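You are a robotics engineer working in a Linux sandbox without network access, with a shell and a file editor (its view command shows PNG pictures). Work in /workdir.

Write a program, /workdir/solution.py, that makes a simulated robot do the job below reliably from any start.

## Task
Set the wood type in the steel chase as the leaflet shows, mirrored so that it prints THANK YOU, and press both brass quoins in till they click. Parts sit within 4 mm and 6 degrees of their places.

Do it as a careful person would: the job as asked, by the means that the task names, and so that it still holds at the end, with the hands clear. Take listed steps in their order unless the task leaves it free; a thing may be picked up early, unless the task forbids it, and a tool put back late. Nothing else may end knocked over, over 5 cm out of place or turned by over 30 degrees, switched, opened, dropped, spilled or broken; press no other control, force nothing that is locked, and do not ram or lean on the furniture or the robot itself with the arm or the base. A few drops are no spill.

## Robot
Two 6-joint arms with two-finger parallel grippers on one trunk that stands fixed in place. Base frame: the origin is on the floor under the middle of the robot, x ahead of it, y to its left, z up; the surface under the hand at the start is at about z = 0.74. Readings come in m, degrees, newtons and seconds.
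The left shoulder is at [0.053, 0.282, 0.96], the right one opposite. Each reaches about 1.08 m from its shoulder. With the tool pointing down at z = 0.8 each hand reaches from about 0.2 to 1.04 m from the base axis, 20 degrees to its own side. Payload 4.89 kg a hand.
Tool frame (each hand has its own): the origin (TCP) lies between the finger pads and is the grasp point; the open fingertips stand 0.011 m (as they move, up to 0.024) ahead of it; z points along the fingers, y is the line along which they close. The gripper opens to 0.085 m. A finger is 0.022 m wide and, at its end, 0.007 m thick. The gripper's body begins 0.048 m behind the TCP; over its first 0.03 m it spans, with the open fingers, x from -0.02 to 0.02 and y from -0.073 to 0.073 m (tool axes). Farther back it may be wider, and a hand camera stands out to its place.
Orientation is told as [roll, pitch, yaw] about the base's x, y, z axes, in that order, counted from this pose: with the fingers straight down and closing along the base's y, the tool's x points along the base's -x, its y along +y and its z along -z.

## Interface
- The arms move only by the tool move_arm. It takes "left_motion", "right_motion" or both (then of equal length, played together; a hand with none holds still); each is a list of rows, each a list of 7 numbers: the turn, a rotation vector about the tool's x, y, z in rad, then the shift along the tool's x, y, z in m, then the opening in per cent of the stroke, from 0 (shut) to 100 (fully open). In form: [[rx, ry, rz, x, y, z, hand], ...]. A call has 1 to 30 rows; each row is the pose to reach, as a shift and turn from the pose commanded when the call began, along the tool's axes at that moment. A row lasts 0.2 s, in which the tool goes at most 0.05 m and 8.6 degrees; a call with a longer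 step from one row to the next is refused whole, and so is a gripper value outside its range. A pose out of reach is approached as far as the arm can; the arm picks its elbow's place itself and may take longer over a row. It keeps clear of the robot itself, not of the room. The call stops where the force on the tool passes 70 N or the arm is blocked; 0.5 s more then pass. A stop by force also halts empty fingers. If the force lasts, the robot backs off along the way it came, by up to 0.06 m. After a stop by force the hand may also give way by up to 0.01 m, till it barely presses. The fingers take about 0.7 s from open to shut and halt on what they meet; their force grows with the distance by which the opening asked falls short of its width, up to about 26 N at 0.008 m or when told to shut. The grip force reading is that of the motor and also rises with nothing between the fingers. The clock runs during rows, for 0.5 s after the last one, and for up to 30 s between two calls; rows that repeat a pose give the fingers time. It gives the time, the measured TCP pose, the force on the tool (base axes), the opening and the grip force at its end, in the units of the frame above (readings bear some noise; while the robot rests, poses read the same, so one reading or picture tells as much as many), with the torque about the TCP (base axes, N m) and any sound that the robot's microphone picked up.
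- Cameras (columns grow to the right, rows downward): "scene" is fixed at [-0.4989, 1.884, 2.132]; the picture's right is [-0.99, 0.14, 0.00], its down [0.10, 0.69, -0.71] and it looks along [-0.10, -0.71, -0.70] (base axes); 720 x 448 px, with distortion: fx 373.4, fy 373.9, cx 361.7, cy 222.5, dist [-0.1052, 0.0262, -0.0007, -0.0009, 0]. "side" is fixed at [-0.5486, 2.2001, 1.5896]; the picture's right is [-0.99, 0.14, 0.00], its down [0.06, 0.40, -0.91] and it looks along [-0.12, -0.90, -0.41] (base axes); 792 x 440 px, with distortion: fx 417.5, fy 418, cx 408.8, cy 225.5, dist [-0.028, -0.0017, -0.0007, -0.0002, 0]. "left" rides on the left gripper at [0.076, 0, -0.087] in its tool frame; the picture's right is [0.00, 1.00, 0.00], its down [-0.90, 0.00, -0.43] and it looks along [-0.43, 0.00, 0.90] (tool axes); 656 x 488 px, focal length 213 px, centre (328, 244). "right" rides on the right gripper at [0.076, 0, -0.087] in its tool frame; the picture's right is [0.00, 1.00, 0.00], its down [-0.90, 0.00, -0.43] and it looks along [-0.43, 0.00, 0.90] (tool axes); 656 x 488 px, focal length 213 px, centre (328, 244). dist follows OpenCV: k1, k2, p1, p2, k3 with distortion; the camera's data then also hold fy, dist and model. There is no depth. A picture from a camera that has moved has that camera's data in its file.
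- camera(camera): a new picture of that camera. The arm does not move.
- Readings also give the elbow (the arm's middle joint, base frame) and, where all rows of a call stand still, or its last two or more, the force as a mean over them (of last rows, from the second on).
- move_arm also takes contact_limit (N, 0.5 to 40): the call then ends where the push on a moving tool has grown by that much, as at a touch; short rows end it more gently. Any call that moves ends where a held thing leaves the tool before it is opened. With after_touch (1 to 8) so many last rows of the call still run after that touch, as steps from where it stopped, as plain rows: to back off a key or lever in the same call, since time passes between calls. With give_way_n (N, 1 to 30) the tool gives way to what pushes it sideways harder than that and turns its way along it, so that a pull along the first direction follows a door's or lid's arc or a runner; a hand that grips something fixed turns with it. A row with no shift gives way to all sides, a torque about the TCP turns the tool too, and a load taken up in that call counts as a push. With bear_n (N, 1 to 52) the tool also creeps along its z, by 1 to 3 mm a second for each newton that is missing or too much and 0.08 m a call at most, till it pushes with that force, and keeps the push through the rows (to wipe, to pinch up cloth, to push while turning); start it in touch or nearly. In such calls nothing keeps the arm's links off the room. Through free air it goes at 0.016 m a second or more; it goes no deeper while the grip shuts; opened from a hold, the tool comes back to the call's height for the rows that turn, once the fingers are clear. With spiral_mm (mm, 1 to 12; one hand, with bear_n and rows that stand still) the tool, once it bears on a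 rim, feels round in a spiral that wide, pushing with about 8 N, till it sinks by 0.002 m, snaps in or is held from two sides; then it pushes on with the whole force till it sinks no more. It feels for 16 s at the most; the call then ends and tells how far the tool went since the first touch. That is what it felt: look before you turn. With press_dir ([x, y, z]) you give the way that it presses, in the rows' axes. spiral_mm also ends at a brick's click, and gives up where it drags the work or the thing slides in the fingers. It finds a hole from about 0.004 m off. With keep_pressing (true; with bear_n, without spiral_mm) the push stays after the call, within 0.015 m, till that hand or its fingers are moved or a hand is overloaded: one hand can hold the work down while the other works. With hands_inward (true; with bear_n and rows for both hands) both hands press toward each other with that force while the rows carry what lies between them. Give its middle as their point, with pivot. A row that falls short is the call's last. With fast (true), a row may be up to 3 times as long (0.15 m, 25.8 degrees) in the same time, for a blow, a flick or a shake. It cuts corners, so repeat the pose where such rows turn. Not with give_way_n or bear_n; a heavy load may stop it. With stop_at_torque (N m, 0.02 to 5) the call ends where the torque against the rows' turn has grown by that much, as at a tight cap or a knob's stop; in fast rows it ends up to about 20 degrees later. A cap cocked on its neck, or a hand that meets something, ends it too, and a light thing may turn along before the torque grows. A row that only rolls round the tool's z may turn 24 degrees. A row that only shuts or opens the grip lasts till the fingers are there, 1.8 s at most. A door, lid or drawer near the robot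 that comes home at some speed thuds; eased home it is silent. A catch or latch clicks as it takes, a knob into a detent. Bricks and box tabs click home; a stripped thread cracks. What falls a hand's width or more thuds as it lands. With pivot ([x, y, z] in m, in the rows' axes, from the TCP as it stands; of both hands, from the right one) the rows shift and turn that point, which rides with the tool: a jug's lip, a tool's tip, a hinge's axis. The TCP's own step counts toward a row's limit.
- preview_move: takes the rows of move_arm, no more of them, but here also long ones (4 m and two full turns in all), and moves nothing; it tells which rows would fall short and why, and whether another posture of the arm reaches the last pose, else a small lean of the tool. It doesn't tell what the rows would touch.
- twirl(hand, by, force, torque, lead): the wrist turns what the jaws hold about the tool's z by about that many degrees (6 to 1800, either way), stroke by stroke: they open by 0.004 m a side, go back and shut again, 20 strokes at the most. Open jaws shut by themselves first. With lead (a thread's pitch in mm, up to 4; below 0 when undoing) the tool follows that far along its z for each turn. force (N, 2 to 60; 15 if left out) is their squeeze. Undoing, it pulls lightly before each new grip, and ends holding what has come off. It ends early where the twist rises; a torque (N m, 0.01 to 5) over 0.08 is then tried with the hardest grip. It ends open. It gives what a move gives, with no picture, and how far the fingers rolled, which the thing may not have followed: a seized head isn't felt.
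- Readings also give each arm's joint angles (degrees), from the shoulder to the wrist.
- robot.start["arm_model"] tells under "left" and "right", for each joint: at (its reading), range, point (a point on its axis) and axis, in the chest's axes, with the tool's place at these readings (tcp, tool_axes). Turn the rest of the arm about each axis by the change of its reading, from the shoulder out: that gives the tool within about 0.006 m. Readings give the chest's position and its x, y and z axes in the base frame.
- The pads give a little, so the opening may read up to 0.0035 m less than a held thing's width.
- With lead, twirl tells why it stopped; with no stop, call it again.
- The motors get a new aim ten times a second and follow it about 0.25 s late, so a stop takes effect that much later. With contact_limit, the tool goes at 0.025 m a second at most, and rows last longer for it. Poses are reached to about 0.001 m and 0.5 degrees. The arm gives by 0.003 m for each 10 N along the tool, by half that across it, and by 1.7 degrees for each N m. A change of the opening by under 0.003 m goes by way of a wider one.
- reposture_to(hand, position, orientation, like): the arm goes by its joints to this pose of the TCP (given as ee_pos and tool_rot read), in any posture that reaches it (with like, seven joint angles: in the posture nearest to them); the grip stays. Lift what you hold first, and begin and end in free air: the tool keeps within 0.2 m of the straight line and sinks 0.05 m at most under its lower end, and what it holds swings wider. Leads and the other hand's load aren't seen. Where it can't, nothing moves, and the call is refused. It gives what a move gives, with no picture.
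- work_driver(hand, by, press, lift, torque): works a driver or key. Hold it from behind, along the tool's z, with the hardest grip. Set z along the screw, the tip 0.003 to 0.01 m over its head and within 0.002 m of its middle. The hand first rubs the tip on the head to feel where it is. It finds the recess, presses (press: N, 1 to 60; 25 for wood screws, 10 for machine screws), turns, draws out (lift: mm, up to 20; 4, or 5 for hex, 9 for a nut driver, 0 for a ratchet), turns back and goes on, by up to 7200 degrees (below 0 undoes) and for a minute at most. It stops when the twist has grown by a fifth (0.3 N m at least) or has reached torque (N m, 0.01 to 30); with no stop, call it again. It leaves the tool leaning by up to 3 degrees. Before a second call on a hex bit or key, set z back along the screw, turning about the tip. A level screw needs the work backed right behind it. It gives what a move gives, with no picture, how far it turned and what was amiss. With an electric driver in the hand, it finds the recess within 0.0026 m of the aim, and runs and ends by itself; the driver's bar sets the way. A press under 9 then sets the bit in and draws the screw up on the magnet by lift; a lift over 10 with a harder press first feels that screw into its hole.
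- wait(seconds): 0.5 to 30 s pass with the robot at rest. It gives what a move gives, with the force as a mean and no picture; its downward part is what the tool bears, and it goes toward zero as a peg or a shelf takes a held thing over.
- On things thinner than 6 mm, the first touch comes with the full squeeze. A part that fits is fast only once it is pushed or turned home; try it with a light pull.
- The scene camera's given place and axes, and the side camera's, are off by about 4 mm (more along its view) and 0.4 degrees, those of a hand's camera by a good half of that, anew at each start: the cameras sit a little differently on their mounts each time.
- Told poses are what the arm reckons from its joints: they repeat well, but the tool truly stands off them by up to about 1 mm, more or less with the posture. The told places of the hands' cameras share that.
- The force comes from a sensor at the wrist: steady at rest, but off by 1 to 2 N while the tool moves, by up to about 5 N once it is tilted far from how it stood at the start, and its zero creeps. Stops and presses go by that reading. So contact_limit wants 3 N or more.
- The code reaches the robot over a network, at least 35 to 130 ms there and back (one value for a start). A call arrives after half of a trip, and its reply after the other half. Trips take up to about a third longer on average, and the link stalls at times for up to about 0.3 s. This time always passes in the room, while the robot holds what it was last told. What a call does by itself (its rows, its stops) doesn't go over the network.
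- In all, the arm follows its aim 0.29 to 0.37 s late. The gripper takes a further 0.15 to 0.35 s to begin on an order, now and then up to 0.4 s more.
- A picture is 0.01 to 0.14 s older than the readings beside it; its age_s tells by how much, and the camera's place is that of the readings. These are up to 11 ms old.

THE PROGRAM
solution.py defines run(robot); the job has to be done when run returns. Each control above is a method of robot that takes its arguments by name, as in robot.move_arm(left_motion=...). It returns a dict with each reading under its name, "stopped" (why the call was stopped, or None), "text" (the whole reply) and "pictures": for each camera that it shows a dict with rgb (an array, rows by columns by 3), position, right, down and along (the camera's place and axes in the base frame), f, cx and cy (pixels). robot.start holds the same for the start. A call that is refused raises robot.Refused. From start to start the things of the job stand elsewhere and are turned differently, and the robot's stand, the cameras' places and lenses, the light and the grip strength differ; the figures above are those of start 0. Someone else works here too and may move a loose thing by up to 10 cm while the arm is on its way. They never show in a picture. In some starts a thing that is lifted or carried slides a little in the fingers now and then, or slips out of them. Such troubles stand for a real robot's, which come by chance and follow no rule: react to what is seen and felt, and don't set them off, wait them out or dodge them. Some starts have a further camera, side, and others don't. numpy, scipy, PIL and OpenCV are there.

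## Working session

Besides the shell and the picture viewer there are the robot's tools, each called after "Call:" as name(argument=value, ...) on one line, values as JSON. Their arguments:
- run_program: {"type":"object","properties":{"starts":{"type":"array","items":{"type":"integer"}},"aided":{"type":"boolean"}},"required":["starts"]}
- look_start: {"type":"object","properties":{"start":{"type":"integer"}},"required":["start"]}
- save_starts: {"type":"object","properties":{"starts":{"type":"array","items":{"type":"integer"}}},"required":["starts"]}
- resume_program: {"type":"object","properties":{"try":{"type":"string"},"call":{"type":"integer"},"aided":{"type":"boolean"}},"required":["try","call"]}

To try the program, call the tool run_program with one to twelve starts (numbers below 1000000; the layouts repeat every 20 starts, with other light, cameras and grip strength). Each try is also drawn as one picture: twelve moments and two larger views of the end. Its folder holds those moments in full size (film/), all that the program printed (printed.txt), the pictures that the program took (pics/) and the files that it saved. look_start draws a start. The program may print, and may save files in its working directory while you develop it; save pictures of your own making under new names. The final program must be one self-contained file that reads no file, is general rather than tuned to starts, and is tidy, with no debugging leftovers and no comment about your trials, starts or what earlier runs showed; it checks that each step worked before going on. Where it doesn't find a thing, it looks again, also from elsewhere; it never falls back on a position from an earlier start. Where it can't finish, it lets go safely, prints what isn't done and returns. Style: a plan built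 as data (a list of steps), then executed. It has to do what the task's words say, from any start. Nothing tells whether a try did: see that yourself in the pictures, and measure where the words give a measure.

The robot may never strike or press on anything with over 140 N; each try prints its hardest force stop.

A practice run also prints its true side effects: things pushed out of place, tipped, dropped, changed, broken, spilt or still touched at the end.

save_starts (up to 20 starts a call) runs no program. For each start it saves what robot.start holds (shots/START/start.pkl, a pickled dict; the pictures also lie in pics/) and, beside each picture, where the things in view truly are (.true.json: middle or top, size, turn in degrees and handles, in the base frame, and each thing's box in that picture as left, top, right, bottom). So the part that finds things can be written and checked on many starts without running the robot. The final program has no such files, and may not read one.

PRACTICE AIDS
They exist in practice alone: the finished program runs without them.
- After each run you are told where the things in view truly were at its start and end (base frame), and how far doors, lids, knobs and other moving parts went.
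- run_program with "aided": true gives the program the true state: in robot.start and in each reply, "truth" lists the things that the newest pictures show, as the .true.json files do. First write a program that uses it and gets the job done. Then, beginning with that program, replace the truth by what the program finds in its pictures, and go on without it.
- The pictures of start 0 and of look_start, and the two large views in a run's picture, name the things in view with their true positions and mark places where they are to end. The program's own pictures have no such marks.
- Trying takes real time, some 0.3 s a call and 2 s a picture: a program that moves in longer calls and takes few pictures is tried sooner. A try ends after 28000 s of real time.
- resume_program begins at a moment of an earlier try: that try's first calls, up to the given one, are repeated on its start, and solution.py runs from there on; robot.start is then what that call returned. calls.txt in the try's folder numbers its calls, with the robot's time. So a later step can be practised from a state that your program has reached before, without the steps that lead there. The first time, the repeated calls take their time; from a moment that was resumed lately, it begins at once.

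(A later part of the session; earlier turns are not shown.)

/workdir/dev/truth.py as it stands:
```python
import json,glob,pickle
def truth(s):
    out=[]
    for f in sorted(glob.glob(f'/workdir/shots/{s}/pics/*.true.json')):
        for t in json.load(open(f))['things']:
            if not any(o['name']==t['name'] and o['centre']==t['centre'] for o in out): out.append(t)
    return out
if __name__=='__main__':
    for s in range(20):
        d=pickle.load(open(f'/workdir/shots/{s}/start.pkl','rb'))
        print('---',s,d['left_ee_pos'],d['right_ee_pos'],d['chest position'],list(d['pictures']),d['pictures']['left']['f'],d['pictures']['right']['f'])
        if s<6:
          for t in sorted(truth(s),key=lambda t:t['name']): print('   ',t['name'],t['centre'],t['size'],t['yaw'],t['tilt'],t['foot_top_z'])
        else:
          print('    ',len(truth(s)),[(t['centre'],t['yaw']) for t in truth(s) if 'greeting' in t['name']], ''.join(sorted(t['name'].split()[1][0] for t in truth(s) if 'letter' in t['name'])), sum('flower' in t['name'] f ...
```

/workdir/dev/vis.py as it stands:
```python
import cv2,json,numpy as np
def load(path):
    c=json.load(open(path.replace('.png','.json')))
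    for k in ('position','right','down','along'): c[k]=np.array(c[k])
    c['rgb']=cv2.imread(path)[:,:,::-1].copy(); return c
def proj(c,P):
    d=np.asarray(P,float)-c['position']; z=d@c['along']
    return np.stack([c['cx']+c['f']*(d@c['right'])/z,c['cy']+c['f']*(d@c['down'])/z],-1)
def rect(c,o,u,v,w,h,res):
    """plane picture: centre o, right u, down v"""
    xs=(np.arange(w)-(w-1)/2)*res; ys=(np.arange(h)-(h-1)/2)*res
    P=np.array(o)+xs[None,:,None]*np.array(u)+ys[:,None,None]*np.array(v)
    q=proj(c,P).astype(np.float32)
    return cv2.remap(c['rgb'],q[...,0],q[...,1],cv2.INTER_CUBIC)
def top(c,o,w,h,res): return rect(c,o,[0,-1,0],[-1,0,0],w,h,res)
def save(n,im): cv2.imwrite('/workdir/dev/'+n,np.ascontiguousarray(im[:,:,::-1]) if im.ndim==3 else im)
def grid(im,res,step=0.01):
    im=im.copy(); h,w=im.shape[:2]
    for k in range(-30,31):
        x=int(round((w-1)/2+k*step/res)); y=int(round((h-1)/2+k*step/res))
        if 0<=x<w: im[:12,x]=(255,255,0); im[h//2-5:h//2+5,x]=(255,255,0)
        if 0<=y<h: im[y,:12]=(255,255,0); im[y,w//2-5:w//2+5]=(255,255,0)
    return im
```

```bash
cd /workdir && ls runs/ && ls runs/011_start8 runs/011_start0 && head -c 3500 runs/011_start8/printed.txt; echo; grep -n -i -E "stop|force" runs/011_start8/calls.txt | head; head -c 2500 runs/011_start8/calls.txt
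```

```text
002_start8
003_start0
004_start8
005_start7
006_start1
006_start13
006_start17
006_start18
006_start2
006_start4
006_start6
006_start9
007_start2
008_start7
009_start7
010_start0
010_start4
010_start7
011_start0
011_start1
011_start7
011_start8
runs/011_start0:
calls.txt
film
film.png
pics
printed.txt
solution.py

runs/011_start8:
calls.txt
film
film.png
pics
printed.txt
solution.py
DBG STEP find the chase
DBG floor left 0.0002167807552994061 t: 37.7
Setback at 'find the chase': the right hand was stopped on its way: stopped in row 15 (right hand): the force on the tool passed its limit at 70 N (the readings are from after the stop); the commanded pose is now the measured one
DBG STEP find the chase
DBG floor left 0.0 t: 97.7 | stops so far: 1, the hardest at 70 N
Setback at 'find the chase': the pictures of the chase do not agree
DBG STEP find the chase
DBG floor left 9.999999999998899e-05 t: 149.9 | stops so far: 1, the hardest at 70 N
Setback at 'find the chase': the pictures of the chase do not agree
DBG STEP find the chase
DBG floor left 0.000200000000000089 t: 201.6 | stops so far: 1, the hardest at 70 N
Setback at 'find the chase': the pictures of the chase do not agree
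Not done: find the chase; find the parts; lay the spacing bar; set the T; set the H; set the A; set the N; set the K; set the flower; set the Y; set the O; set the U; set the flower; proofread the type; put in the far quoin; press the far quoin; put in the near quoin; press the near quoin; check the locked form; take the hands away

1 1.9 s move_arm
2 3.9 s move_arm
3 4.0 s camera
4 6.2 s move_arm
5 6.3 s camera
6 7.9 s move_arm
7 8.0 s camera
8 9.4 s move_arm
9 9.5 s camera
10 10.9 s move_arm
11 11.0 s camera
12 12.3 s move_arm
13 12.4 s camera
14 13.9 s move_arm
15 13.9 s camera
16 15.4 s move_arm
17 15.4 s camera
18 18.9 s move_arm
19 19.0 s camera
20 23.6 s move_arm
21 25.7 s move_arm
22 25.7 s camera
23 32.6 s move_arm
24 34.7 s move_arm
25 37.7 s move_arm
26 38.7 s move_arm
27 44.7 s move_arm
28 47.5 s move_arm
29 47.6 s camera
30 49.6 s move_arm
31 49.7 s camera
32 51.3 s move_arm
33 51.4 s camera
34 55.9 s move_arm
35 59.5 s move_arm
36 63.2 s move_arm
37 63.2 s camera
38 66.3 s move_arm
39 66.4 s camera
40 67.8 s move_arm
41 67.9 s camera
42 69.4 s move_arm
43 69.4 s camera
44 71.8 s move_arm
45 71.9 s camera
46 73.1 s move_arm
47 73.2 s camera
48 74.6 s move_arm
49 74.7 s camera
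50 76.2 s move_arm
51 76.2 s camera
52 79.7 s move_arm
53 80.0 s camera
54 84.6 s move_arm
55 86.7 s move_arm
56 86.7 s camera
57 92.6 s move_arm
58 94.7 s move_arm
59 97.7 s move_arm
60 98.8 s move_arm
61 104.1 s move_arm
62 107.0 s move_arm
63 107.0 s camera
64 109.7 s move_arm
65 109.7 s camera
66 114.2 s move_arm
67 117.2 s move_arm
68 117.3 s camera
69 119.5 s move_arm
70 119.6 s camera
71 121.1 s move_arm
72 121.1 s camera
73 122.6 s move_arm
74 122.6 s camera
75 124.1 s move_arm
76 124.2 s camera
77 125.4 s move_arm
78 125.5 s camera
79 126.9 s move_arm
80 127.0 s camera
81 128.4 s move_arm
82 128.5 s camera
83 132.0 s move_arm
84 132.0 s camera
85 136.7 s move_arm
86 138.7 s move_arm
87 138.8 s camera
88 144.8 s move_arm
89 146.9 s move_arm
90 149.9 s move_arm
91 151.0 s move_arm
92 156.7 s move_arm
93 159.6 s move_arm
94 159.7 s camera
95 162.3 s move_arm
96 162.4 s camera
97 166.6 s move_arm
98 169.5 s move_arm
99 169.5 s camera
100 171.7 s move_arm
101 171.8 s camera
102 173.2 s move_arm
103 173.3 s camera
104 174.7 s move_arm
105 174.8 s camera
106 176.3 s move_arm
107 176.3 s camera
108 177.6 s move_arm
109 177.6 s camera
110 179.1 s move_arm
111 179.2 s camera
112 180.6 s move_arm
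113 180.7 s camera
114 184.2 s move_arm
115 184.2 s camera
116 188.9 s move_arm
117 190.9 s move_arm
118 191.0 s camera
119 196.4 s move_arm
120 198.5 s move_arm
121 201.6 s move_arm
122 202.6 s move_arm
123 208.0 s move_arm
124 211.6 s move_arm
125 211.7 s camera
126 215.2 s move_arm
127 215.3 s camera
```

```bash
cd /workdir && grep -v -E "^DBG (form|chase|found|held)" runs/011_start0/printed.txt | cut -c1-330 | head -130
```

```text
DBG STEP find the chase
DBG floor left 0.001116780755299418 t: 42.4
Setback at 'find the chase': the right hand was stopped on its way: stopped in row 4 (right hand): the force on the tool passed its limit at 70 N (the readings are from after the stop); the commanded pose is now the measured one
DBG STEP find the chase
DBG floor left -9.999999999998899e-05 t: 99.2 | stops so far: 1, the hardest at 70 N
Setback at 'find the chase': the right hand was stopped on its way: stopped in row 4 (right hand): the force on the tool passed its limit at 79 N (the readings are from after the stop); the commanded pose is now the measured one
DBG STEP find the chase
DBG floor left 0.0 t: 152.7 | stops so far: 2, the hardest at 79 N
DBG floor right -0.0003832192447005278 t: 200.4 | stops so far: 2, the hardest at 79 N
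DBG STEP find the parts
DBG STEP lay the spacing bar
DBG plan bar    [705.3  -1.1 758. ] yaw  103.2 tilt   0.0 s 0.82 True left [[-1.0, 0.0, -0.0, 0.0], [0.0, 1.0, -0.0, 0.0], [0.0, 0.0, -1.0, 0.02], [0.0, 0.0, 0.0, 1.0]] 0.028000116707328264 None
DBG pick bar    [704.7  -0.4 758.7] yaw  103.2 tilt   1.2 s 0.97 True [-0.6  0.7  0.7]
DBG closed 0.0221 0.022000116707328266 [-0.1  0.3 -0.6] [ 0.1 -0.6 -1.2]
DBG bar at [[1.0, -0.0043, 0.0036, 0.0005], [0.0043, 1.0, -0.0035, 0.0005], [-0.0036, 0.0035, 1.0, 0.0119], [0.0, 0.0, 0.0, 1.0]]
DBG bar foot -0.009278852474782155 t: 267.6 | stops so far: 2, the hardest at 79 N | stopped in row 8 (left hand): the force on the tool changed by as much as was asked; the commanded pose now lies on the row's line, as far along as the tool got
DBG STEP set the T
DBG plan T      [ 621.6 -225.3  758.9] yaw   -5.3 tilt   0.0 s 0.88 True right [[-1.0, 0.0, -0.0, -0.002], [0.0, 1.0, -0.0, 0.0], [0.0, 0.0, -1.0, 0.027], [0.0, 0.0, 0.0, 1.0]] 0.04200000542864299 None
DBG pick T      [ 621.8 -225.3  759. ] yaw   -5.2 tilt   0.0 s 0.92 True [0.2 0.  0.1]
DBG closed 0.03 0.030000005428642992 [-0.1 -0.1  0.7] [ 0.5 -0.6  0.5]
DBG lowered [56.5 25.9  4.8] -5.2 -5.2 None [ 0.2 -0.2  0.2]
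DBG slid [58.3 26.2  5. ] 0.0581 [-0.7  1.2  0.1]
DBG STEP set the H
DBG plan H      [435.6 -55.9 750. ] yaw    8.5 tilt   0.0 s 0.83 True right [[-1.0, 0.0, -0.0, -0.001], [0.0, 1.0, -0.0, 0.0], [0.0, 0.0, -1.0, 0.027], [0.0, 0.0, 0.0, 1.0]] 0.04200001465408344 None
DBG pick H      [435.4 -56.2 750. ] yaw    7.7 tilt   0.0 s 0.88 True [-0.2 -0.2  0. ]
DBG closed 0.03 0.030000014654083446 [-0.3  0.2  0.5] [-0.4 -0.3  1. ]
DBG lowered [31.2 25.7  5.6] -4.4 -4.9 None [ 0.6 -0.5 -0.5]
DBG slid [34.5 26.1  5.6] 0.03415 [ 0.2  0.  -0.7]
DBG STEP set the A
DBG plan A      [526.1 249.3 759.1] yaw   50.1 tilt   0.0 s 0.92 True left [[-1.0, 0.0, -0.0, -0.0], [0.0, 1.0, -0.0, 0.0], [0.0, 0.0, -1.0, 0.027], [0.0, 0.0, 0.0, 1.0]] 0.041999975723174876 None
DBG pick A      [526.7 249.1 759. ] yaw   50.5 tilt   0.0 s 0.90 True [ 0.6 -0.2 -0.1]
DBG closed 0.03 0.02999997572317488 [0.1 0.3 0.9] [-0.1 -0.1  0.5]
DBG lowered [ 6.  26.1  5.1] -4.9 -5.4 None [ 0.4 -0.6 -1. ]
DBG slid [ 7.9 26.2  5.3] 0.0082 [ 1.1  0.2 -0.2]
DBG STEP set the N
DBG plan N      [ 575.5 -183.3  758.9] yaw  -49.8 tilt   0.0 s 0.86 True right [[-1.0, 0.0, -0.0, -0.001], [0.0, 1.0, -0.0, 0.0], [0.0, 0.0, -1.0, 0.027], [0.0, 0.0, 0.0, 1.0]] 0.04199999080286354 None
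DBG pick N      [ 575.5 -183.3  759. ] yaw  -50.3 tilt   0.0 s 0.84 True [-0.   0.   0.1]
DBG closed 0.03 0.029999990802863544 [-0.6  0.3  0.5] [0.  0.3 0.6]
DBG lowered [-19.4  26.3   7.8] -2.2 -2.4 None [-0.1 -0.2 -0.5]
DBG slid [-17.4  26.1   7.7] -0.0171 [-0.1  0.4  0. ]
DBG STEP set the K
DBG plan K      [ 411.4 -152.2  750. ] yaw -115.4 tilt   0.0 s 0.82 True right [[-1.0, 0.0, -0.0, -0.002], [0.0, 1.0, -0.0, 0.0], [0.0, 0.0, -1.0, 0.027], [0.0, 0.0, 0.0, 1.0]] 0.041999999647233124 None
DBG pick K      [ 411.6 -151.6  750. ] yaw -115.9 tilt   0.0 s 0.86 True [ 0.2  0.6 -0. ]
DBG closed 0.03 0.029999999647233128 [0.1 0.4 0.1] [ 0.1 -0.1 -0.2]
DBG lowered [-42.6  25.8   5.2] -4.8 -4.5 None [ 0.1 -0.2 -0.4]
DBG slid [-40.7  25.7   5.2] -0.0407 [ 1.2  0.3 -0.1]
DBG STEP set the flower
DBG plan flower [ 399.7 -357.5  749.9] yaw  -97.2 tilt   0.0 s 0.87 True right [[-1.0, 0.0, -0.0, -0.003], [0.0, 1.0, -0.0, 0.0], [0.0, 0.0, -1.0, 0.027], [0.0, 0.0, 0.0, 1.0]] 0.041999968880592944 None
DBG pick flower [ 399.4 -357.8  750. ] yaw  -97.6 tilt   0.0 s 0.91 True [-0.3 -0.3  0. ]
DBG closed 0.03 0.02999996888059294 [-0.8 -0.1  0.8] [-0.3 -0.4  0. ]
DBG lowered [ 57.  -26.3   5.4] -4.6 -5.3 None [-1.4  0.   0.1]
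DBG slid [ 58.9 -26.2   5.1] 0.058800000000000005 [-2.5  1.2  0. ]
DBG STEP set the Y
DBG plan Y      [635.8  68.  759. ] yaw  115.4 tilt   0.0 s 0.87 True left [[-1.0, 0.0, -0.0, -0.0], [0.0, 1.0, -0.0, 0.0], [0.0, 0.0, -1.0, 0.027], [0.0, 0.0, 0.0, 1.0]] 0.042000006144995675 None
DBG pick Y      [635.8  68.5 759. ] yaw  115.8 tilt   0.0 s 0.92 True [-0.1  0.5 -0. ]
DBG closed 0.03 0.03000000614499567 [0.  0.2 0.8] [-0.5 -0.5  0.1]
DBG lowered [ 32.7 -26.6   4.7] -5.3 -5.2 None [ 0.3 -0.6 -0.5]
DBG slid [ 34.3 -26.    4.5] 0.034850000000000006 [-1.4  0.6 -0.5]
DBG STEP set the O
DBG plan O      [673.3 247.1 759.1] yaw  -58.5 tilt   0.0 s 0.87 True left [[-1.0, 0.0, -0.0, 0.0], [0.0, 1.0, -0.0, 0.0], [0.0, 0.0, -1.0, 0.027], [0.0, 0.0, 0.0, 1.0]] 0.04200000849438067 None
DBG pick O      [673.5 246.8 759. ] yaw  -58.5 tilt   0.0 s 0.92 True [ 0.2 -0.3 -0.1]
DBG closed 0.03 0.030000008494380663 [ 0.5  0.1 -0.7] [ 0.9 -0.2 -0.3]
DBG lowered [  4.9 -25.9   7.3] -2.7 -3.8 None [ 0.4 -0.4 -0.6]
DBG slid [  7.9 -26.    7.2] 0.0074500000000000035 [-0.7  0.3 -0.8]
DBG STEP set the U
DBG plan U      [689.2 162.3 759. ] yaw  137.7 tilt   0.0 s 0.77 True left [[-1.0, 0.0, -0.0, -0.001], [0.0, 1.0, -0.0, 0.0], [0.0, 0.0, -1.0, 0.027], [0.0, 0.0, 0.0, 1.0]] 0.04199997026693985 None
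DBG pick U      [689.1 162.8 759. ] yaw  137.9 tilt   0.0 s 0.89 True [-0.1  0.5 -0. ]
DBG closed 0.03 0.02999997026693985 [-0.5 -0.5 -0.2] [ 0.5 -0.2 -0.7]
DBG lowered [-21.2 -26.2   5.4] -4.6 -4.3 None [-3.3 -0.1  0.6]
DBG slid [-19.  -26.1   6.1] -0.019 [-2.8  0.5 -1.9]
DBG STEP set the flower
DBG plan flower [341.7  19.  750. ] yaw  -88.1 tilt   0.0 s 0.83 True left [[-1.0, 0.0, -0.0, -0.003], [0.0, 1.0, -0.0, 0.0], [0.0, 0.0, -1.0, 0.027], [0.0, 0.0, 0.0, 1.0]] 0.042000000816582325 None
DBG pick flower [341.   19.1 750. ] yaw  -88.6 tilt   0.0 s 0.94 True [-0.7  0.1 -0. ]
DBG closed 0.03 0.03000000081658233 [-0.3 -0.8 -0.1] [ 0.3  0.6 -0.7]
DBG lowered [-45.  -26.1   5.3] -4.7 -4.5 None [-3.   0.5  0.1]
DBG slid [-41.8 -26.1   5.5] -0.041999999999999996 [-2.9  1.5 -0.4]
DBG STEP lay the spacing bar
solution.py:349: RuntimeWarning: invalid value encountered in sqrt
  return np.sqrt(57.5 ** 2 - (opening / MM / 2 - 5.7) ** 2) * MM - 33 * MM
Setback at 'lay the spacing bar': the fingers find no room at the bar
DBG STEP lay the spacing bar
Setback at 'lay the spacing bar': the fingers find no room at the bar
DBG STEP lay the spacing bar
Setback at 'lay the spacing bar': the fingers find no room at the bar
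DBG STEP lay the spacing bar
Setback at 'lay the spacing bar': the fingers find no room at the bar
Not done: lay the spacing bar; proofread the type; put in the far quoin; press the far quoin; put in the near quoin; press the near quoin; check the locked form; take the hands away
```

View /workdir/runs/011_start8/film.png

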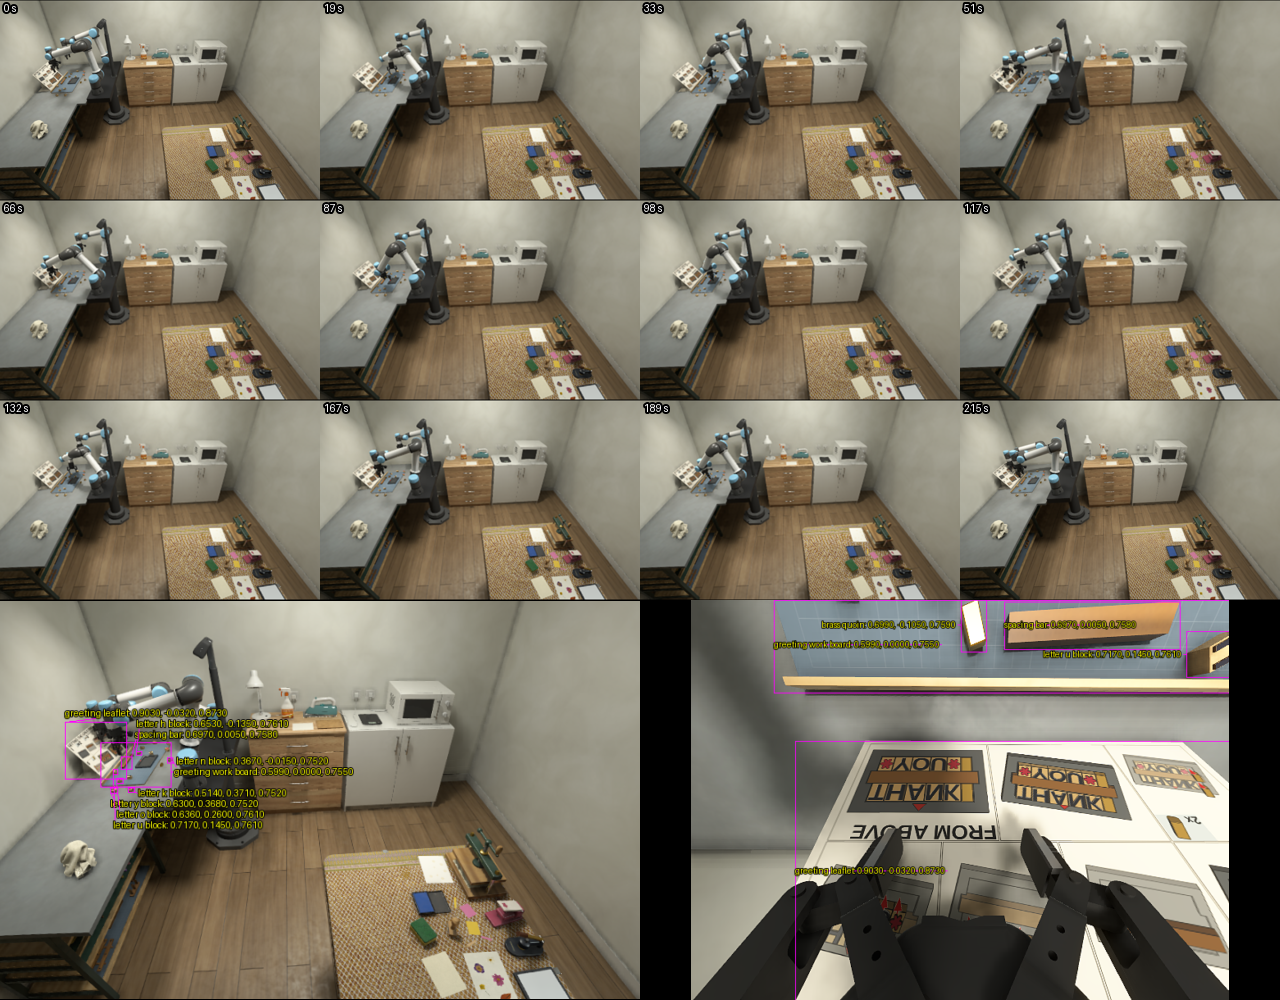

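```bash
cd /workdir && sed -n 24,48p runs/011_start0/calls.txt | tr '\n' ';'; echo; ls runs/011_start0/pics | head -40 | tr '\n' ' '; echo; ls runs/011_start0/film | tr '\n' ' '; echo; ls runs/011_start8/pics | head -40 | tr '\n' ' '; cat runs/011_start8/pics/$(ls runs/011_start8/pics | grep json | sed -n 12p)
```

```text
24 39.3 s move_arm;25 42.4 s move_arm;26 43.5 s move_arm;27 49.2 s move_arm;28 52.0 s move_arm;29 52.1 s camera;30 54.6 s move_arm;31 54.7 s camera;32 56.9 s move_arm;33 60.4 s move_arm;34 64.0 s move_arm;35 64.1 s camera;36 66.8 s move_arm;37 66.9 s camera;38 68.5 s move_arm;39 68.7 s camera;40 71.0 s move_arm;41 71.1 s camera;42 72.6 s move_arm;43 72.7 s camera;44 74.1 s move_arm;45 74.2 s camera;46 75.7 s move_arm;47 75.8 s camera;48 77.3 s move_arm;
000_left.json 000_left.png 000_right.json 000_right.png 000_scene.json 000_scene.png 000_side.json 000_side.png 003_left.json 003_left.png 006_left.json 006_left.png 008_left.json 008_left.png 010_left.json 010_left.png 013_left.json 013_left.png 015_left.json 015_left.png 017_left.json 017_left.png 020_left.json 020_left.png 022_left.json 022_left.png 026_left.json 026_left.png 036_right.json 036_right.png 039_right.json 039_right.png 044_left.json 044_left.png 047_left.json 047_left.png 049_left.json 049_left.png 051_left.json 051_left.png 
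00_0s.png 01_29s.png 02_67s.png 03_94s.png 04_119s.png 05_178s.png 06_223s.png 07_329s.png 08_407s.png 09_503s.png 10_693s.png 11_740s.png 
000_left.json 000_left.png 000_right.json 000_right.png 000_scene.json 000_scene.png 000_side.json 000_side.png 003_left.json 003_left.png 006_left.json 006_left.png 008_left.json 008_left.png 010_left.json 010_left.png 012_left.json 012_left.png 015_left.json 015_left.png 017_left.json 017_left.png 019_left.json 019_left.png 022_left.json 022_left.png 026_left.json 026_left.png 036_right.json 036_right.png 038_right.json 038_right.png 041_right.json 041_right.png 046_left.json 046_left.png 049_left.json 049_left.png 051_left.json 051_left.png {"position": [0.5398, -0.1047, 0.963], "right": [0.001, 1.0, 0.0047], "down": [0.9042, -0.0029, 0.4272], "along": [0.4273, 0.0039, -0.9042], "f": 212.9, "cx": 328.0, "cy": 244.0, "age_s": 0.028}
```

```bash
cd /workdir && cat dev/h.py && cat runs/011_start8/pics/036_right.json && cat runs/011_start0/pics/036_right.json && python -c "
from PIL import Image
a=[Image.open(p) for p in ['runs/011_start8/pics/036_right.png','runs/011_start0/pics/036_right.png']]
im=Image.new('RGB',(1312,488))
for i,x in enumerate(a): im.paste(x,(656*i,0))
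im.save('dev/tmp.png')"
```

```text
"""offline harness"""
import sys,glob,json,pickle,time,re,os
sys.path.insert(0,'/workdir/dev')
src=''.join(open(f).read() for f in sorted(glob.glob('/workdir/src/[0-9]*.py')))
open('/workdir/dev/_all.py','w').write(src)
exec(compile(src,'/workdir/dev/_all.py','exec'))
from vis import load,save,rect
from truth import truth
np.set_printoptions(precision=2,suppress=True,linewidth=200)
class FakeArm:
    def __init__(s,side): s.side=side; s.mount=np.eye(4); s.grey=np.zeros(2); s.opening=0.085; s.lift=0; s.sign=1 if side=='left' else -1
def views_of(run,arm): return [View(load(f),arm) for f in sorted(glob.glob(f'/workdir/runs/{run}/pics/*_{arm.side}.png'))]
def draw(view,things,centre=None,size=60,scale=4,others=[]):
    im=np.clip(view.rgb,0,255).astype(np.uint8)
    if centre is None: o=np.zeros(2); im=cv2.resize(im,None,fx=scale,fy=scale,interpolation=cv2.INTER_CUBIC)
    else:
        o=np.round(view.project(centre)-size/2)
        im=cv2.warpAffine(im,np.array([[scale,0,-o[0]*scale+(scale-1)/2],[0,scale,-o[1]*scale+(scale-1)/2]],float),(size*scale,size*scale),flags=cv2.INTER_CUBIC)
    for t in things:
        s=visible_edges(t,view,Solids(others))
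        for p in s.pixels: cv2.circle(im,tuple(np.round((p-o)*scale+(scale-1)/2).astype(int)),1,(0,255,0),-1)
    return im
def tile(ims,cols):
    ims=list(ims)
    while len(ims)%cols: ims.append(ims[0]*0)
    return np.vstack([np.hstack(ims[i:i+cols]) for i in range(0,len(ims),cols)])
def setup(s):
    d=pickle.load(open('/workdir/dev/cal.pkl','rb'))[s]; allv=[]
    for side in ('left','right'):
        A=FakeArm(side); A.mount,A.grey,cf=d[side]; allv+=views_of(f'006_start{s}',A)[1:]
    return allv,Thing(CHASE,cf),Thing(BOARD,d['board'])
def tilt_of(t): return np.degrees(np.arccos(np.clip(t.frame[2,2],-1,1)))
def desc(t): return f'{t.shape.name:6.6s} {(t.place*1000).round(1)} yaw {heading(t.frame)/DEG:6.1f} tilt {tilt_of(t):5.1f} s {t.score:.2f}'+(f' {(t.half*2000).round(1)}' if t.shape is BLANK else '')
{"position": [0.5349, 0.0016, 1.0417], "right": [0.0004, 1.0, -0.0026], "down": [0.9027, 0.0006, 0.4303], "along": [0.4303, -0.0025, -0.9027], "f": 212.9, "cx": 328.0, "cy": 244.0, "age_s": 0.028}{"position": [0.538, -0.0504, 1.0431], "right": [0.0014, 1.0, -0.0007], "down": [0.9045, -0.0009, 0.4265], "along": [0.4265, -0.0013, -0.9045], "f": 212.9, "cx": 328.0, "cy": 244.0, "age_s": 0.029}
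```

View /workdir/dev/tmp.png

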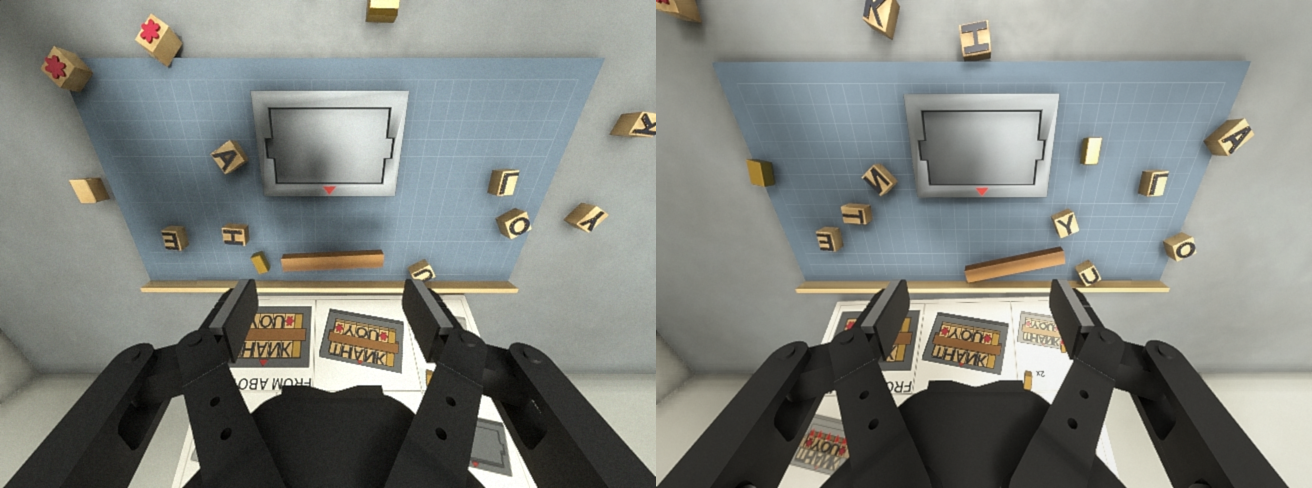

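```bash
cd /workdir && tail -42 runs/011_start7/printed.txt | cut -c1-700
```

```text
DBG chase chase  [541.5 -52.  764.8] yaw  -90.0 tilt   0.0 s 0.80 False
DBG form bar [ 0.5  0.8 -0. ] 0.84 0.87; DBG form T [-0.4 -0.1  0. ] 0.89 0.92; DBG form H [ 0.  -0.1  0. ] 0.88 0.88; DBG form A [-0.4  0.  -0. ] 0.9 0.9; DBG form N [-0.3 -0.1 -0. ] 0.87 0.87; DBG form K [-0.6 -0.1  0. ] 0.9 0.9; DBG form flower [-0.4  0.2  0. ] 0.91 0.93; DBG form Y [-0.3  0.5 -0. ] 0.89 0.89; DBG form O [ 0.2 -0.1 -0. ] 0.86 0.87; DBG form U [ 0.   0.2 -0.1] 0.92 0.92; DBG form flower [-0.4  0.4 -0. ] 0.88 0.89; 
DBG STEP proofread the type
DBG chase chase  [541.9 -51.6 764.7] yaw  -89.9 tilt   0.0 s 0.74 False
DBG form bar [-0.   0.3  0.1] 0.67 0.75; DBG form T [-0.4 -0.3 -0.1] 0.89 0.89; DBG form H [ 0.2 -0.1 -0.1] 0.87 0.88; DBG form A [ 0.   0.1 -0.1] 0.85 0.87; DBG form N [-0.2 -0.1 -0.1] 0.77 0.78; DBG form K [-0.6 -0.2 -0. ] 0.85 0.84; DBG form flower [-0.3  0.4 -0. ] 0.88 0.91; DBG form Y [-0.1  0.7 -0.1] 0.86 0.87; DBG form O [ 0.3  0.  -0.1] 0.84 0.83; DBG form U [ 0.2  0.5 -0. ] 0.86 0.86; DBG form flower [-0.5  0.5  0. ] 0.88 0.87; 
DBG STEP put in the far quoin
DBG found quoin  [478.4  58.8 759.5] yaw   97.7 tilt   0.0 s 0.66 False
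DBG plan quoin  [478.4  58.8 759.5] yaw   97.7 tilt   0.0 s 0.66 True left [[-1.0, 0.0, -0.0, -0.006], [0.0, 1.0, -0.0, 0.0], [0.0, 0.0, -1.0, 0.028], [0.0, 0.0, 0.0, 1.0]] 0.04199997981580156 None
DBG pick quoin  [478.3  58.7 759.5] yaw   97.5 tilt   0.0 s 0.85 True [-0.1 -0.1  0. ]
DBG closed 0.03 0.029999979815801554 [ 0.1 -0.5 -0.3] [0.1 0.1 0.1]
DBG held 0.03 0.65 [-0.42 -0.5   0.  ] [-0.   -0.01  0.  ]
DBG held 0.03 0.69 [-2.49 -0.71  2.14] [-0.01 -2.21  0.01]
DBG chase chase  [541.7 -51.1 764.7] yaw  -90.2 tilt   0.0 s 0.78 False
DBG lowered [-60.2  26.    5.6] -4.9 -5.2 None [-0.2  0.9 -1.1]
DBG slid [-60.2  26.    5.6] -0.060700000000000004 [-0.2  0.9 -1.1]
DBG chase chase  [541.8 -51.5 764.6] yaw  -90.0 tilt   0.0 s 0.79 False
DBG form bar [ 0.3 -0.1  0. ] 0.72 0.83; DBG form T [-0.3 -0.3  0. ] 0.89 0.91; DBG form H [ 0.2 -0.2  0. ] 0.87 0.89; DBG form A [-0.5 -0.1  0. ] 0.89 0.84; DBG form N [-0.5 -0.1  0. ] 0.8 0.86; DBG form K [-0.1 -0.2  0. ] 0.9 0.9; DBG form flower [-0.6  0.1 -0. ] 0.92 0.94; DBG form Y [-0.5  0.4  0. ] 0.86 0.86; DBG form O [-0.2 -0.1 -0. ] 0.87 0.88; DBG form U [-0.   0.3 -0. ] 0.87 0.89; DBG form flower [-0.4  0.2 -0. ] 0.89 0.9; DBG form quoin [ 0.4  0.2 -0.4] 0.78 0.83; 
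DBG STEP press the far quoin
DBG touch 0.7753 t: 656.2 | heard: snap | stopped in row 7 (left hand): the force on the tool changed by as much as was asked; the commanded pose now lies on the row's line, as far along as the tool got
DBG press 20 0.7752 t: 658.5 [-5.1  3.7 18.3] ['stopped', 'text', 't', 'pictures']
DBG press 35 0.7751 t: 660.9 [-5.9  6.2 33.4] ['stopped', 'text', 't', 'pictures']
DBG press 50 0.7749999999999999 t: 663.2 [-10.4   9.4  51. ] ['stopped', 'text', 't', 'pictures']
Setback at 'press the far quoin': the quoin did not click
DBG STEP press the far quoin
DBG touch 0.7752 t: 669.1 | stopped in row 7 (left hand): the force on the tool changed by as much as was asked; the commanded pose now lies on the row's line, as far along as the tool got
DBG press 20 0.7751 t: 671.5 [-5.4  3.9 20.5] ['stopped', 'text', 't', 'pictures']
DBG press 35 0.7749999999999999 t: 673.8 [-9.4  6.6 36.8] ['stopped', 'text', 't', 'pictures']
DBG press 50 0.7748999999999999 t: 676.1 [-12.3   8.3  49.9] ['stopped', 'text', 't', 'pictures']
Setback at 'press the far quoin': the quoin did not click
DBG STEP press the far quoin
DBG touch 0.7753 t: 682.0 | stopped in row 6 (left hand): the force on the tool changed by as much as was asked; the commanded pose now lies on the row's line, as far along as the tool got
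DBG press 20 0.7752 t: 684.3 [-5.2  4.1 20.8] ['stopped', 'text', 't', 'pictures']
DBG press 35 0.7751 t: 686.6 [-8.6  4.2 36.4] ['stopped', 'text', 't', 'pictures']
DBG press 50 0.7747999999999999 t: 689.0 [-11.1   5.7  49.8] ['stopped', 'text', 't', 'pictures']
Setback at 'press the far quoin': the quoin did not click
DBG STEP press the far quoin
DBG touch 0.7754 t: 695.1 | stopped in row 7 (left hand): the force on the tool changed by as much as was asked; the commanded pose now lies on the row's line, as far along as the tool got
DBG press 20 0.7753 t: 697.4 [-4.5  3.9 18.6] ['stopped', 'text', 't', 'pictures']
DBG press 35 0.7752 t: 699.8 [-8.4  6.2 34.4] ['stopped', 'text', 't', 'pictures']
DBG press 50 0.7751 t: 702.1 [-10.8   5.2  49.6] ['stopped', 'text', 't', 'pictures']
Setback at 'press the far quoin': the quoin did not click
Not done: press the far quoin; put in the near quoin; press the near quoin; check the locked form; take the hands away
```

```bash
cd /workdir && grep -v -E "^DBG (chase|held|lowered|slid)" runs/011_start1/printed.txt | sed -E 's/\[\[.*\]\]//' | cut -c1-260 | head -150
```

```text
DBG STEP find the chase
DBG floor left 0.0005167807552994841 t: 39.4
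DBG floor right 0.0003167807552993951 t: 84.9
DBG STEP find the parts
DBG found K      [634.7 -60.6 758.8] yaw  148.2 tilt   0.0 s 0.84 True
DBG found A      [488.7 150.4 758.9] yaw -133.6 tilt   0.0 s 0.81 True
DBG found flower [ 432.3 -127.2  753.4] yaw -111.7 tilt  20.2 s 0.88 True
DBG found N      [541.5 149.4 758.9] yaw   14.5 tilt   0.0 s 0.80 True
DBG found T      [ 478.9 -196.8  758.9] yaw  139.2 tilt   0.0 s 0.87 True
DBG found E      [ 658.6 -225.9  758.9] yaw   86.4 tilt   0.0 s 0.84 True
DBG found L      [578.6 224.9 758.9] yaw  -84.8 tilt   0.0 s 0.81 True
DBG found Y      [425.6 178.7 749.9] yaw  -87.7 tilt   0.0 s 0.83 True
DBG found H      [ 486.6 -315.4  754.6] yaw   52.0 tilt  16.8 s 0.84 False
DBG found quoin  [ 618.1 -332.9  747.9] yaw  134.5 tilt  90.0 s 0.78 False
DBG found O      [604.6 296.7 758.9] yaw  -47.6 tilt   0.0 s 0.77 True
DBG found unread [415.3 -76.5 749.4] yaw   93.0 tilt   0.0 s 0.74 False
DBG found U      [350.7   5.2 750. ] yaw  174.5 tilt   0.0 s 0.86 False
DBG found quoin  [ 553.7 -119.3  759.4] yaw   66.7 tilt   0.0 s 0.75 False
DBG STEP lay the spacing bar
DBG plan bar    [702.8 -55.6 758. ] yaw   80.5 tilt   0.0 s 0.85 True right  0.03400002454830029 None
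DBG pick bar    [702.9 -55.1 758.1] yaw   80.4 tilt   1.2 s 0.89 True [0.1 0.5 0.1]
DBG closed 0.022 0.02200002454830029 [ 0.2 -0.3  0. ] [1.2 0.  0. ]
DBG bar at 
DBG bar foot -0.003515100326217574 t: 152.0 | stopped in row 7 (right hand): the force on the tool changed by as much as was asked; the commanded pose now lies on the row's line, as far along as the tool got
DBG spiral t: 169.4 | the right tool went since the first touch: [-0.0019, 0.0007, -0.0051]
DBG form bar [ 0.3  0.1 -0. ] 0.93 0.94; 
DBG STEP set the T
DBG plan T      [ 478.9 -196.8  758.9] yaw  139.2 tilt   0.0 s 0.87 True right  0.04200000710499737 None
DBG pick T      [ 478.7 -196.7  759. ] yaw  139.5 tilt   0.0 s 0.88 True [-0.3  0.1  0.1]
DBG closed 0.03 0.03000000710499737 [ 0.4 -0.1  0.2] [ 1.2 -0.2  1.2]
DBG form bar [ 0.6 -0.2 -0.1] 0.91 0.94; DBG form T [-0.3 -0.4 -0. ] 0.85 0.88; 
DBG STEP set the H
DBG found H      [ 486.5 -315.3  754.5] yaw   51.6 tilt  17.3 s 0.81 False
DBG plan H      [ 486.5 -315.3  754.5] yaw   51.6 tilt  17.3 s 0.81 True right  0.04200001693983767 None
DBG pick H      [ 486.5 -315.5  754.6] yaw   51.9 tilt  17.7 s 0.83 True [-0.1 -0.2  0.1]
DBG closed 0.03 0.03000001693983767 [-0.6 -0.5  0.1] [-0.2 -1.   0. ]
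DBG form bar [ 0.5 -0.1  0. ] 0.91 0.91; DBG form T [-0.1 -0.5  0. ] 0.89 0.9; DBG form H [ 0.2 -0.8 -0. ] 0.86 0.87; 
DBG STEP set the A
DBG plan A      [488.7 150.4 758.9] yaw -133.6 tilt   0.0 s 0.81 True left  0.04200000157626346 None
DBG pick A      [488.8 150.7 759. ] yaw -133.5 tilt   0.0 s 0.84 True [0.1 0.2 0.1]
DBG closed 0.03 0.030000001576263466 [ 0.5 -0.4  0.1] [-0.1 -0.1 -0.2]
DBG form bar [ 0.5 -0.2 -0. ] 0.75 0.82; DBG form T [-0.1 -0.6  0. ] 0.85 0.88; DBG form H [ 0.2 -0.9 -0. ] 0.82 0.82; DBG form A [-1.6 -0.6 -0. ] 0.83 0.83; 
DBG STEP set the N
DBG plan N      [541.5 149.4 758.9] yaw   14.5 tilt   0.0 s 0.80 True left  0.04199999100880622 None
DBG pick N      [541.8 150.  759. ] yaw   15.2 tilt   0.0 s 0.73 True [0.3 0.6 0.1]
DBG closed 0.03 0.029999991008806216 [-0.1  0.3  0.7] [-0.1  0.   0.1]
DBG form bar [ 0.4 -0.2 -0. ] 0.64 0.64; DBG form T [-0.2 -0.6  0. ] 0.84 0.87; DBG form H [ 0.  -1.  -0.1] 0.79 0.84; DBG form A [-0.1 -0.6 -0. ] 0.76 0.75; DBG form N [ 0.2 -0.6 -0.1] 0.78 0.8; 
DBG STEP set the K
DBG plan K      [634.7 -60.6 758.8] yaw  148.2 tilt   0.0 s 0.84 True right  0.042000032253915506 None
DBG pick K      [634.6 -60.6 759. ] yaw  147.9 tilt   0.0 s 0.86 True [-0.1 -0.1  0.2]
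DBG closed 0.03 0.030000032253915503 [ 0.4 -1.2 -0.5] [0.5 0.  1.3]
DBG form bar [ 0.6 -0.2 -0. ] 0.88 0.88; DBG form T [-0.2 -0.7  0. ] 0.87 0.89; DBG form H [-0.1 -0.8 -0. ] 0.88 0.89; DBG form A [-0.2 -0.6 -0. ] 0.85 0.85; DBG form N [ 0.3 -0.7 -0. ] 0.84 0.87; DBG form K [-0.9  0.3 -0. ] 0.84 0.84; 
DBG STEP set the flower
DBG plan flower [ 432.3 -127.2  753.4] yaw -111.7 tilt  20.2 s 0.88 True right  0.04200000223363753 None
DBG pick flower [ 431.9 -127.1  753.7] yaw -112.1 tilt  20.4 s 0.88 True [-0.4  0.1  0.3]
DBG closed 0.03 0.030000002233637527 [ 0.1 -0.5 -0.6] [0.2 0.6 1.8]
DBG form bar [ 0.5  0.4 -0. ] 0.84 0.8; DBG form T [-0.4 -0.4  0. ] 0.88 0.91; DBG form H [ 0.3 -0.2 -0. ] 0.89 0.89; DBG form A [ 0.1 -0.  -0. ] 0.87 0.85; DBG form N [0.3 0.  0. ] 0.8 0.82; DBG form K [-0.9  0.3  0. ] 0.88 0.93; DBG form flower [-0.2  0.1  0
DBG STEP set the Y
DBG plan Y      [425.6 178.7 749.9] yaw  -87.7 tilt   0.0 s 0.83 True left  0.04200000770903095 None
DBG pick Y      [425.8 178.7 750. ] yaw  -87.9 tilt   0.0 s 0.51 True [0.2 0.1 0.1]
Setback at 'set the Y': the Y is not where it was
DBG STEP set the Y
DBG found Y      [398.6 269.  750.1] yaw  -88.4 tilt   0.0 s 0.80 True
DBG plan Y      [398.6 269.  750.1] yaw  -88.4 tilt   0.0 s 0.80 True left  0.041999969523658545 None
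DBG pick Y      [398.7 269.2 750. ] yaw  -88.2 tilt   0.0 s 0.87 True [ 0.1  0.1 -0.1]
DBG closed 0.03 0.029999969523658545 [ 0.1 -0.4  0.4] [-0.2  0.7  0.1]
DBG form bar [0.4 0.5 0. ] 0.72 0.8; DBG form T [-0.5 -0.4  0. ] 0.84 0.82; DBG form H [ 0.1 -0.1 -0.1] 0.83 0.88; DBG form A [-0.1  0.1 -0. ] 0.79 0.82; DBG form N [0.1 0.1 0. ] 0.8 0.83; DBG form K [-1.   0.4  0. ] 0.91 0.91; DBG form flower [-0.2  0.2  0. ]
DBG STEP set the O
DBG plan O      [604.6 296.7 758.9] yaw  -47.6 tilt   0.0 s 0.77 True left  0.0419999845531257 None
DBG pick O      [604.9 296.7 759. ] yaw  -48.3 tilt   0.0 s 0.85 True [ 0.3 -0.   0.1]
DBG closed 0.03 0.029999984553125705 [-0.9  0.6  0.3] [ 0.3  0.4 -0.1]
DBG form bar [0.6 0.5 0. ] 0.7 0.76; DBG form T [-0.3 -0.5  0. ] 0.83 0.85; DBG form H [ 0.  -0.1 -0. ] 0.77 0.83; DBG form A [ 0.   0.  -0.1] 0.83 0.84; DBG form N [0.3 0.  0. ] 0.78 0.81; DBG form K [-1.1  0.4 -0. ] 0.85 0.86; DBG form flower [-0.2  0.2  0. 
DBG STEP set the U
DBG found U      [350.7   5.7 750. ] yaw  174.8 tilt   0.0 s 0.80 True
DBG found unread [434.7 -80.8 756. ] yaw    0.0 tilt   0.0 s 0.00 False
DBG plan U      [350.7   5.7 750. ] yaw  174.8 tilt   0.0 s 0.80 True left  0.04199998372996133 None
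DBG pick U      [350.3   5.5 750. ] yaw  174.8 tilt   0.0 s 0.77 True [-0.4 -0.2 -0. ]
DBG closed 0.03 0.02999998372996133 [-1.1 -0.3  0.1] [ 0.3  0.1 -0.2]
DBG form bar [ 0.2  0.4 -0. ] 0.66 0.68; DBG form T [-0.3 -0.7  0. ] 0.8 0.87; DBG form H [-0.1 -0.2 -0. ] 0.81 0.82; DBG form A [ 0.  -0.1 -0. ] 0.86 0.83; DBG form N [ 0.3 -0.1 -0. ] 0.78 0.8; DBG form K [-1.   0.5 -0.1] 0.8 0.83; DBG form flower [-0.1  0.  
DBG STEP set the flower
DBG found flower [415.  -76.1 750.3] yaw -142.5 tilt  90.0 s 0.85 True
DBG plan flower [415.  -76.1 750.3] yaw -142.5 tilt  90.0 s 0.85 True right 
DBG pick flower [414.8 -76.1 750.3] yaw  133.4 tilt  90.0 s 0.84 True [-0.2  0.   0.1]
DBG closed 0.0 0.030000015745853155 [-35.8  -3.5  27.7] [-1.2 -0.9  1.6]
Setback at 'set the flower': the fingers did not close on the flower as they should
DBG STEP set the flower
DBG found flower [415.  -76.1 750.3] yaw -115.6 tilt  90.0 s 0.86 True
DBG plan flower [415.  -76.1 750.3] yaw -115.6 tilt  90.0 s 0.86 True right 
Setback at 'set the flower': the right hand fell short of [ 0.356 -0.081  0.791]
DBG STEP set the flower
DBG plan flower [415.  -76.1 750.3] yaw -115.6 tilt  90.0 s 0.86 True right 
DBG pick flower [415.1 -76.3 750.3] yaw  -18.9 tilt  90.0 s 0.84 True [ 0.1 -0.1  0. ]
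DBG closed 0.03 0.03000000580158204 [-0.4 -0.3  0.3] [-1.   0.   1.4]
Setback at 'set the flower': the right hand was stopped on its way: stopped in row 18 (right hand): the held thing left the tool; the commanded pose is now the measured one
DBG found unread [ 500.1 -163.8  757.2] yaw  -26.2 tilt   0.0 s 0.80 False
DBG STEP set the flower
DBG found flower [ 499.6 -163.7  759.2] yaw  -22.7 tilt  90.0 s 0.81 True
DBG plan flower [ 499.6 -163.7  759.2] yaw  -22.7 tilt  90.0 s 0.81 True right 
DBG pick flower [ 499.6 -164.1  759.4] yaw   58.7 tilt  90.0 s 0.73 True [-0.  -0.3  0.1]
DBG closed 0.03 0.030000023728726025 [0.2 0.3 0.2] [-1.3 -2.5 -0.1]
DBG found flower [ 494.8 -172.1  758.9] yaw -135.1 tilt   0.0 s 0.88 True
DBG plan flower [ 494.8 -172.1  758.9] yaw -135.1 tilt   0.0 s 0.88 True right  0.04200000994808327 None
DBG pick flower [ 494.9 -172.2  759. ] yaw -135.1 tilt   0.0 s 0.86 True [ 0.1 -0.1  0.1]
DBG closed 0.03 0.03000000994808327 [ 0.8  0.2 -0.4] [ 0.8 -0.1  0.8]
DBG form bar [ 0.5  0.9 -0. ] 0.8 0.82; DBG form T [-0.4 -0.4  0. ] 0.86 0.88; DBG form H [ 0.5 -0.2  0. ] 0.81 0.85; DBG form A [-0.1 -0.  -0. ] 0.89 0.8; DBG form N [ 0.3 -0.1  0. ] 0.86 0.84; DBG form K [-1.   0.4  0. ] 0.85 0.87; DBG form flower [-0.3  0.2
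DBG STEP proofread the type
DBG form bar [0.  0.1 0. ] 0.67 0.72; DBG form T [-0.6 -0.4 -0. ] 0.83 0.85; DBG form H [ 0.  -0.4 -0.1] 0.81 0.82; DBG form A [-0.1 -0.2 -0. ] 0.79 0.79; DBG form N [ 0.3 -0.2 -0. ] 0.78 0.78; DBG form K [-1.   0.2 -0. ] 0.78 0.78; DBG form flower [-0.4  0.2 
DBG STEP put in the far quoin
DBG found quoin  [ 553.8 -118.7  759.4] yaw   67.1 tilt   0.0 s 0.73 False
DBG plan quoin  [ 553.8 -118.7  759.4] yaw   67.1 tilt   0.0 s 0.73 True right  0.04199997906659757 None
DBG pick quoin  [ 553.5 -118.9  759.5] yaw   67.7 tilt   0.0 s 0.89 True [-0.3 -0.2  0.1]
DBG closed 0.03 0.029999979066597567 [ 0.1 -0.3  0.5] [ 1.2 -0.3  1.4]
DBG form bar [0.5 0.1 0. ] 0.65 0.86; DBG form T [-0.3 -0.5  0. ] 0.87 0.89; DBG form H [-0.  -0.5  0. ] 0.88 0.9; DBG form A [-0.2 -0.3 -0. ] 0.89 0.83; DBG form N [ 0.1 -0.3  0. ] 0.84 0.86; DBG form K [ 0.   0.2 -0.1] 0.9 0.91; DBG form flower [-0.3  0.  -0
DBG STEP lay the spacing bar
DBG found quoin  [ 618.5 -333.   747.9] yaw   69.3 tilt  90.0 s 0.75 False
DBG found U      [512.5  18.3 765.1] yaw  -90.9 tilt  13.1 s 0.67 False
DBG found E      [ 658.7 -226.1  759. ] yaw   85.7 tilt   0.0 s 0.84 True
DBG found L      [578.5 224.5 759. ] yaw  -85.5 tilt   0.0 s 0.79 True
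DBG found quoin  [ 618.6 -333.3  747.9] yaw   93.8 tilt  90.0 s 0.73 False
solution.py:349: RuntimeWarning: invalid value encountered in sqrt
  return np.sqrt(57.5 ** 2 - (opening / MM / 2 - 5.7) ** 2) * MM - 33 * MM
Setback at 'lay the spacing bar': the fingers find no room at the bar
DBG STEP lay the spacing bar
Setback at 'lay the spacing bar': the fingers find no room at the bar
DBG STEP lay the spacing bar
Setback at 'lay the spacing bar': the fingers find no room at the bar
DBG STEP lay the spacing bar
Setback at 'lay the spacing bar': the fingers find no room at the bar
Not done: lay the spacing bar; set the U; press the far quoin; put in the near quoin; press the near quoin; check the locked form; take the hands away
```

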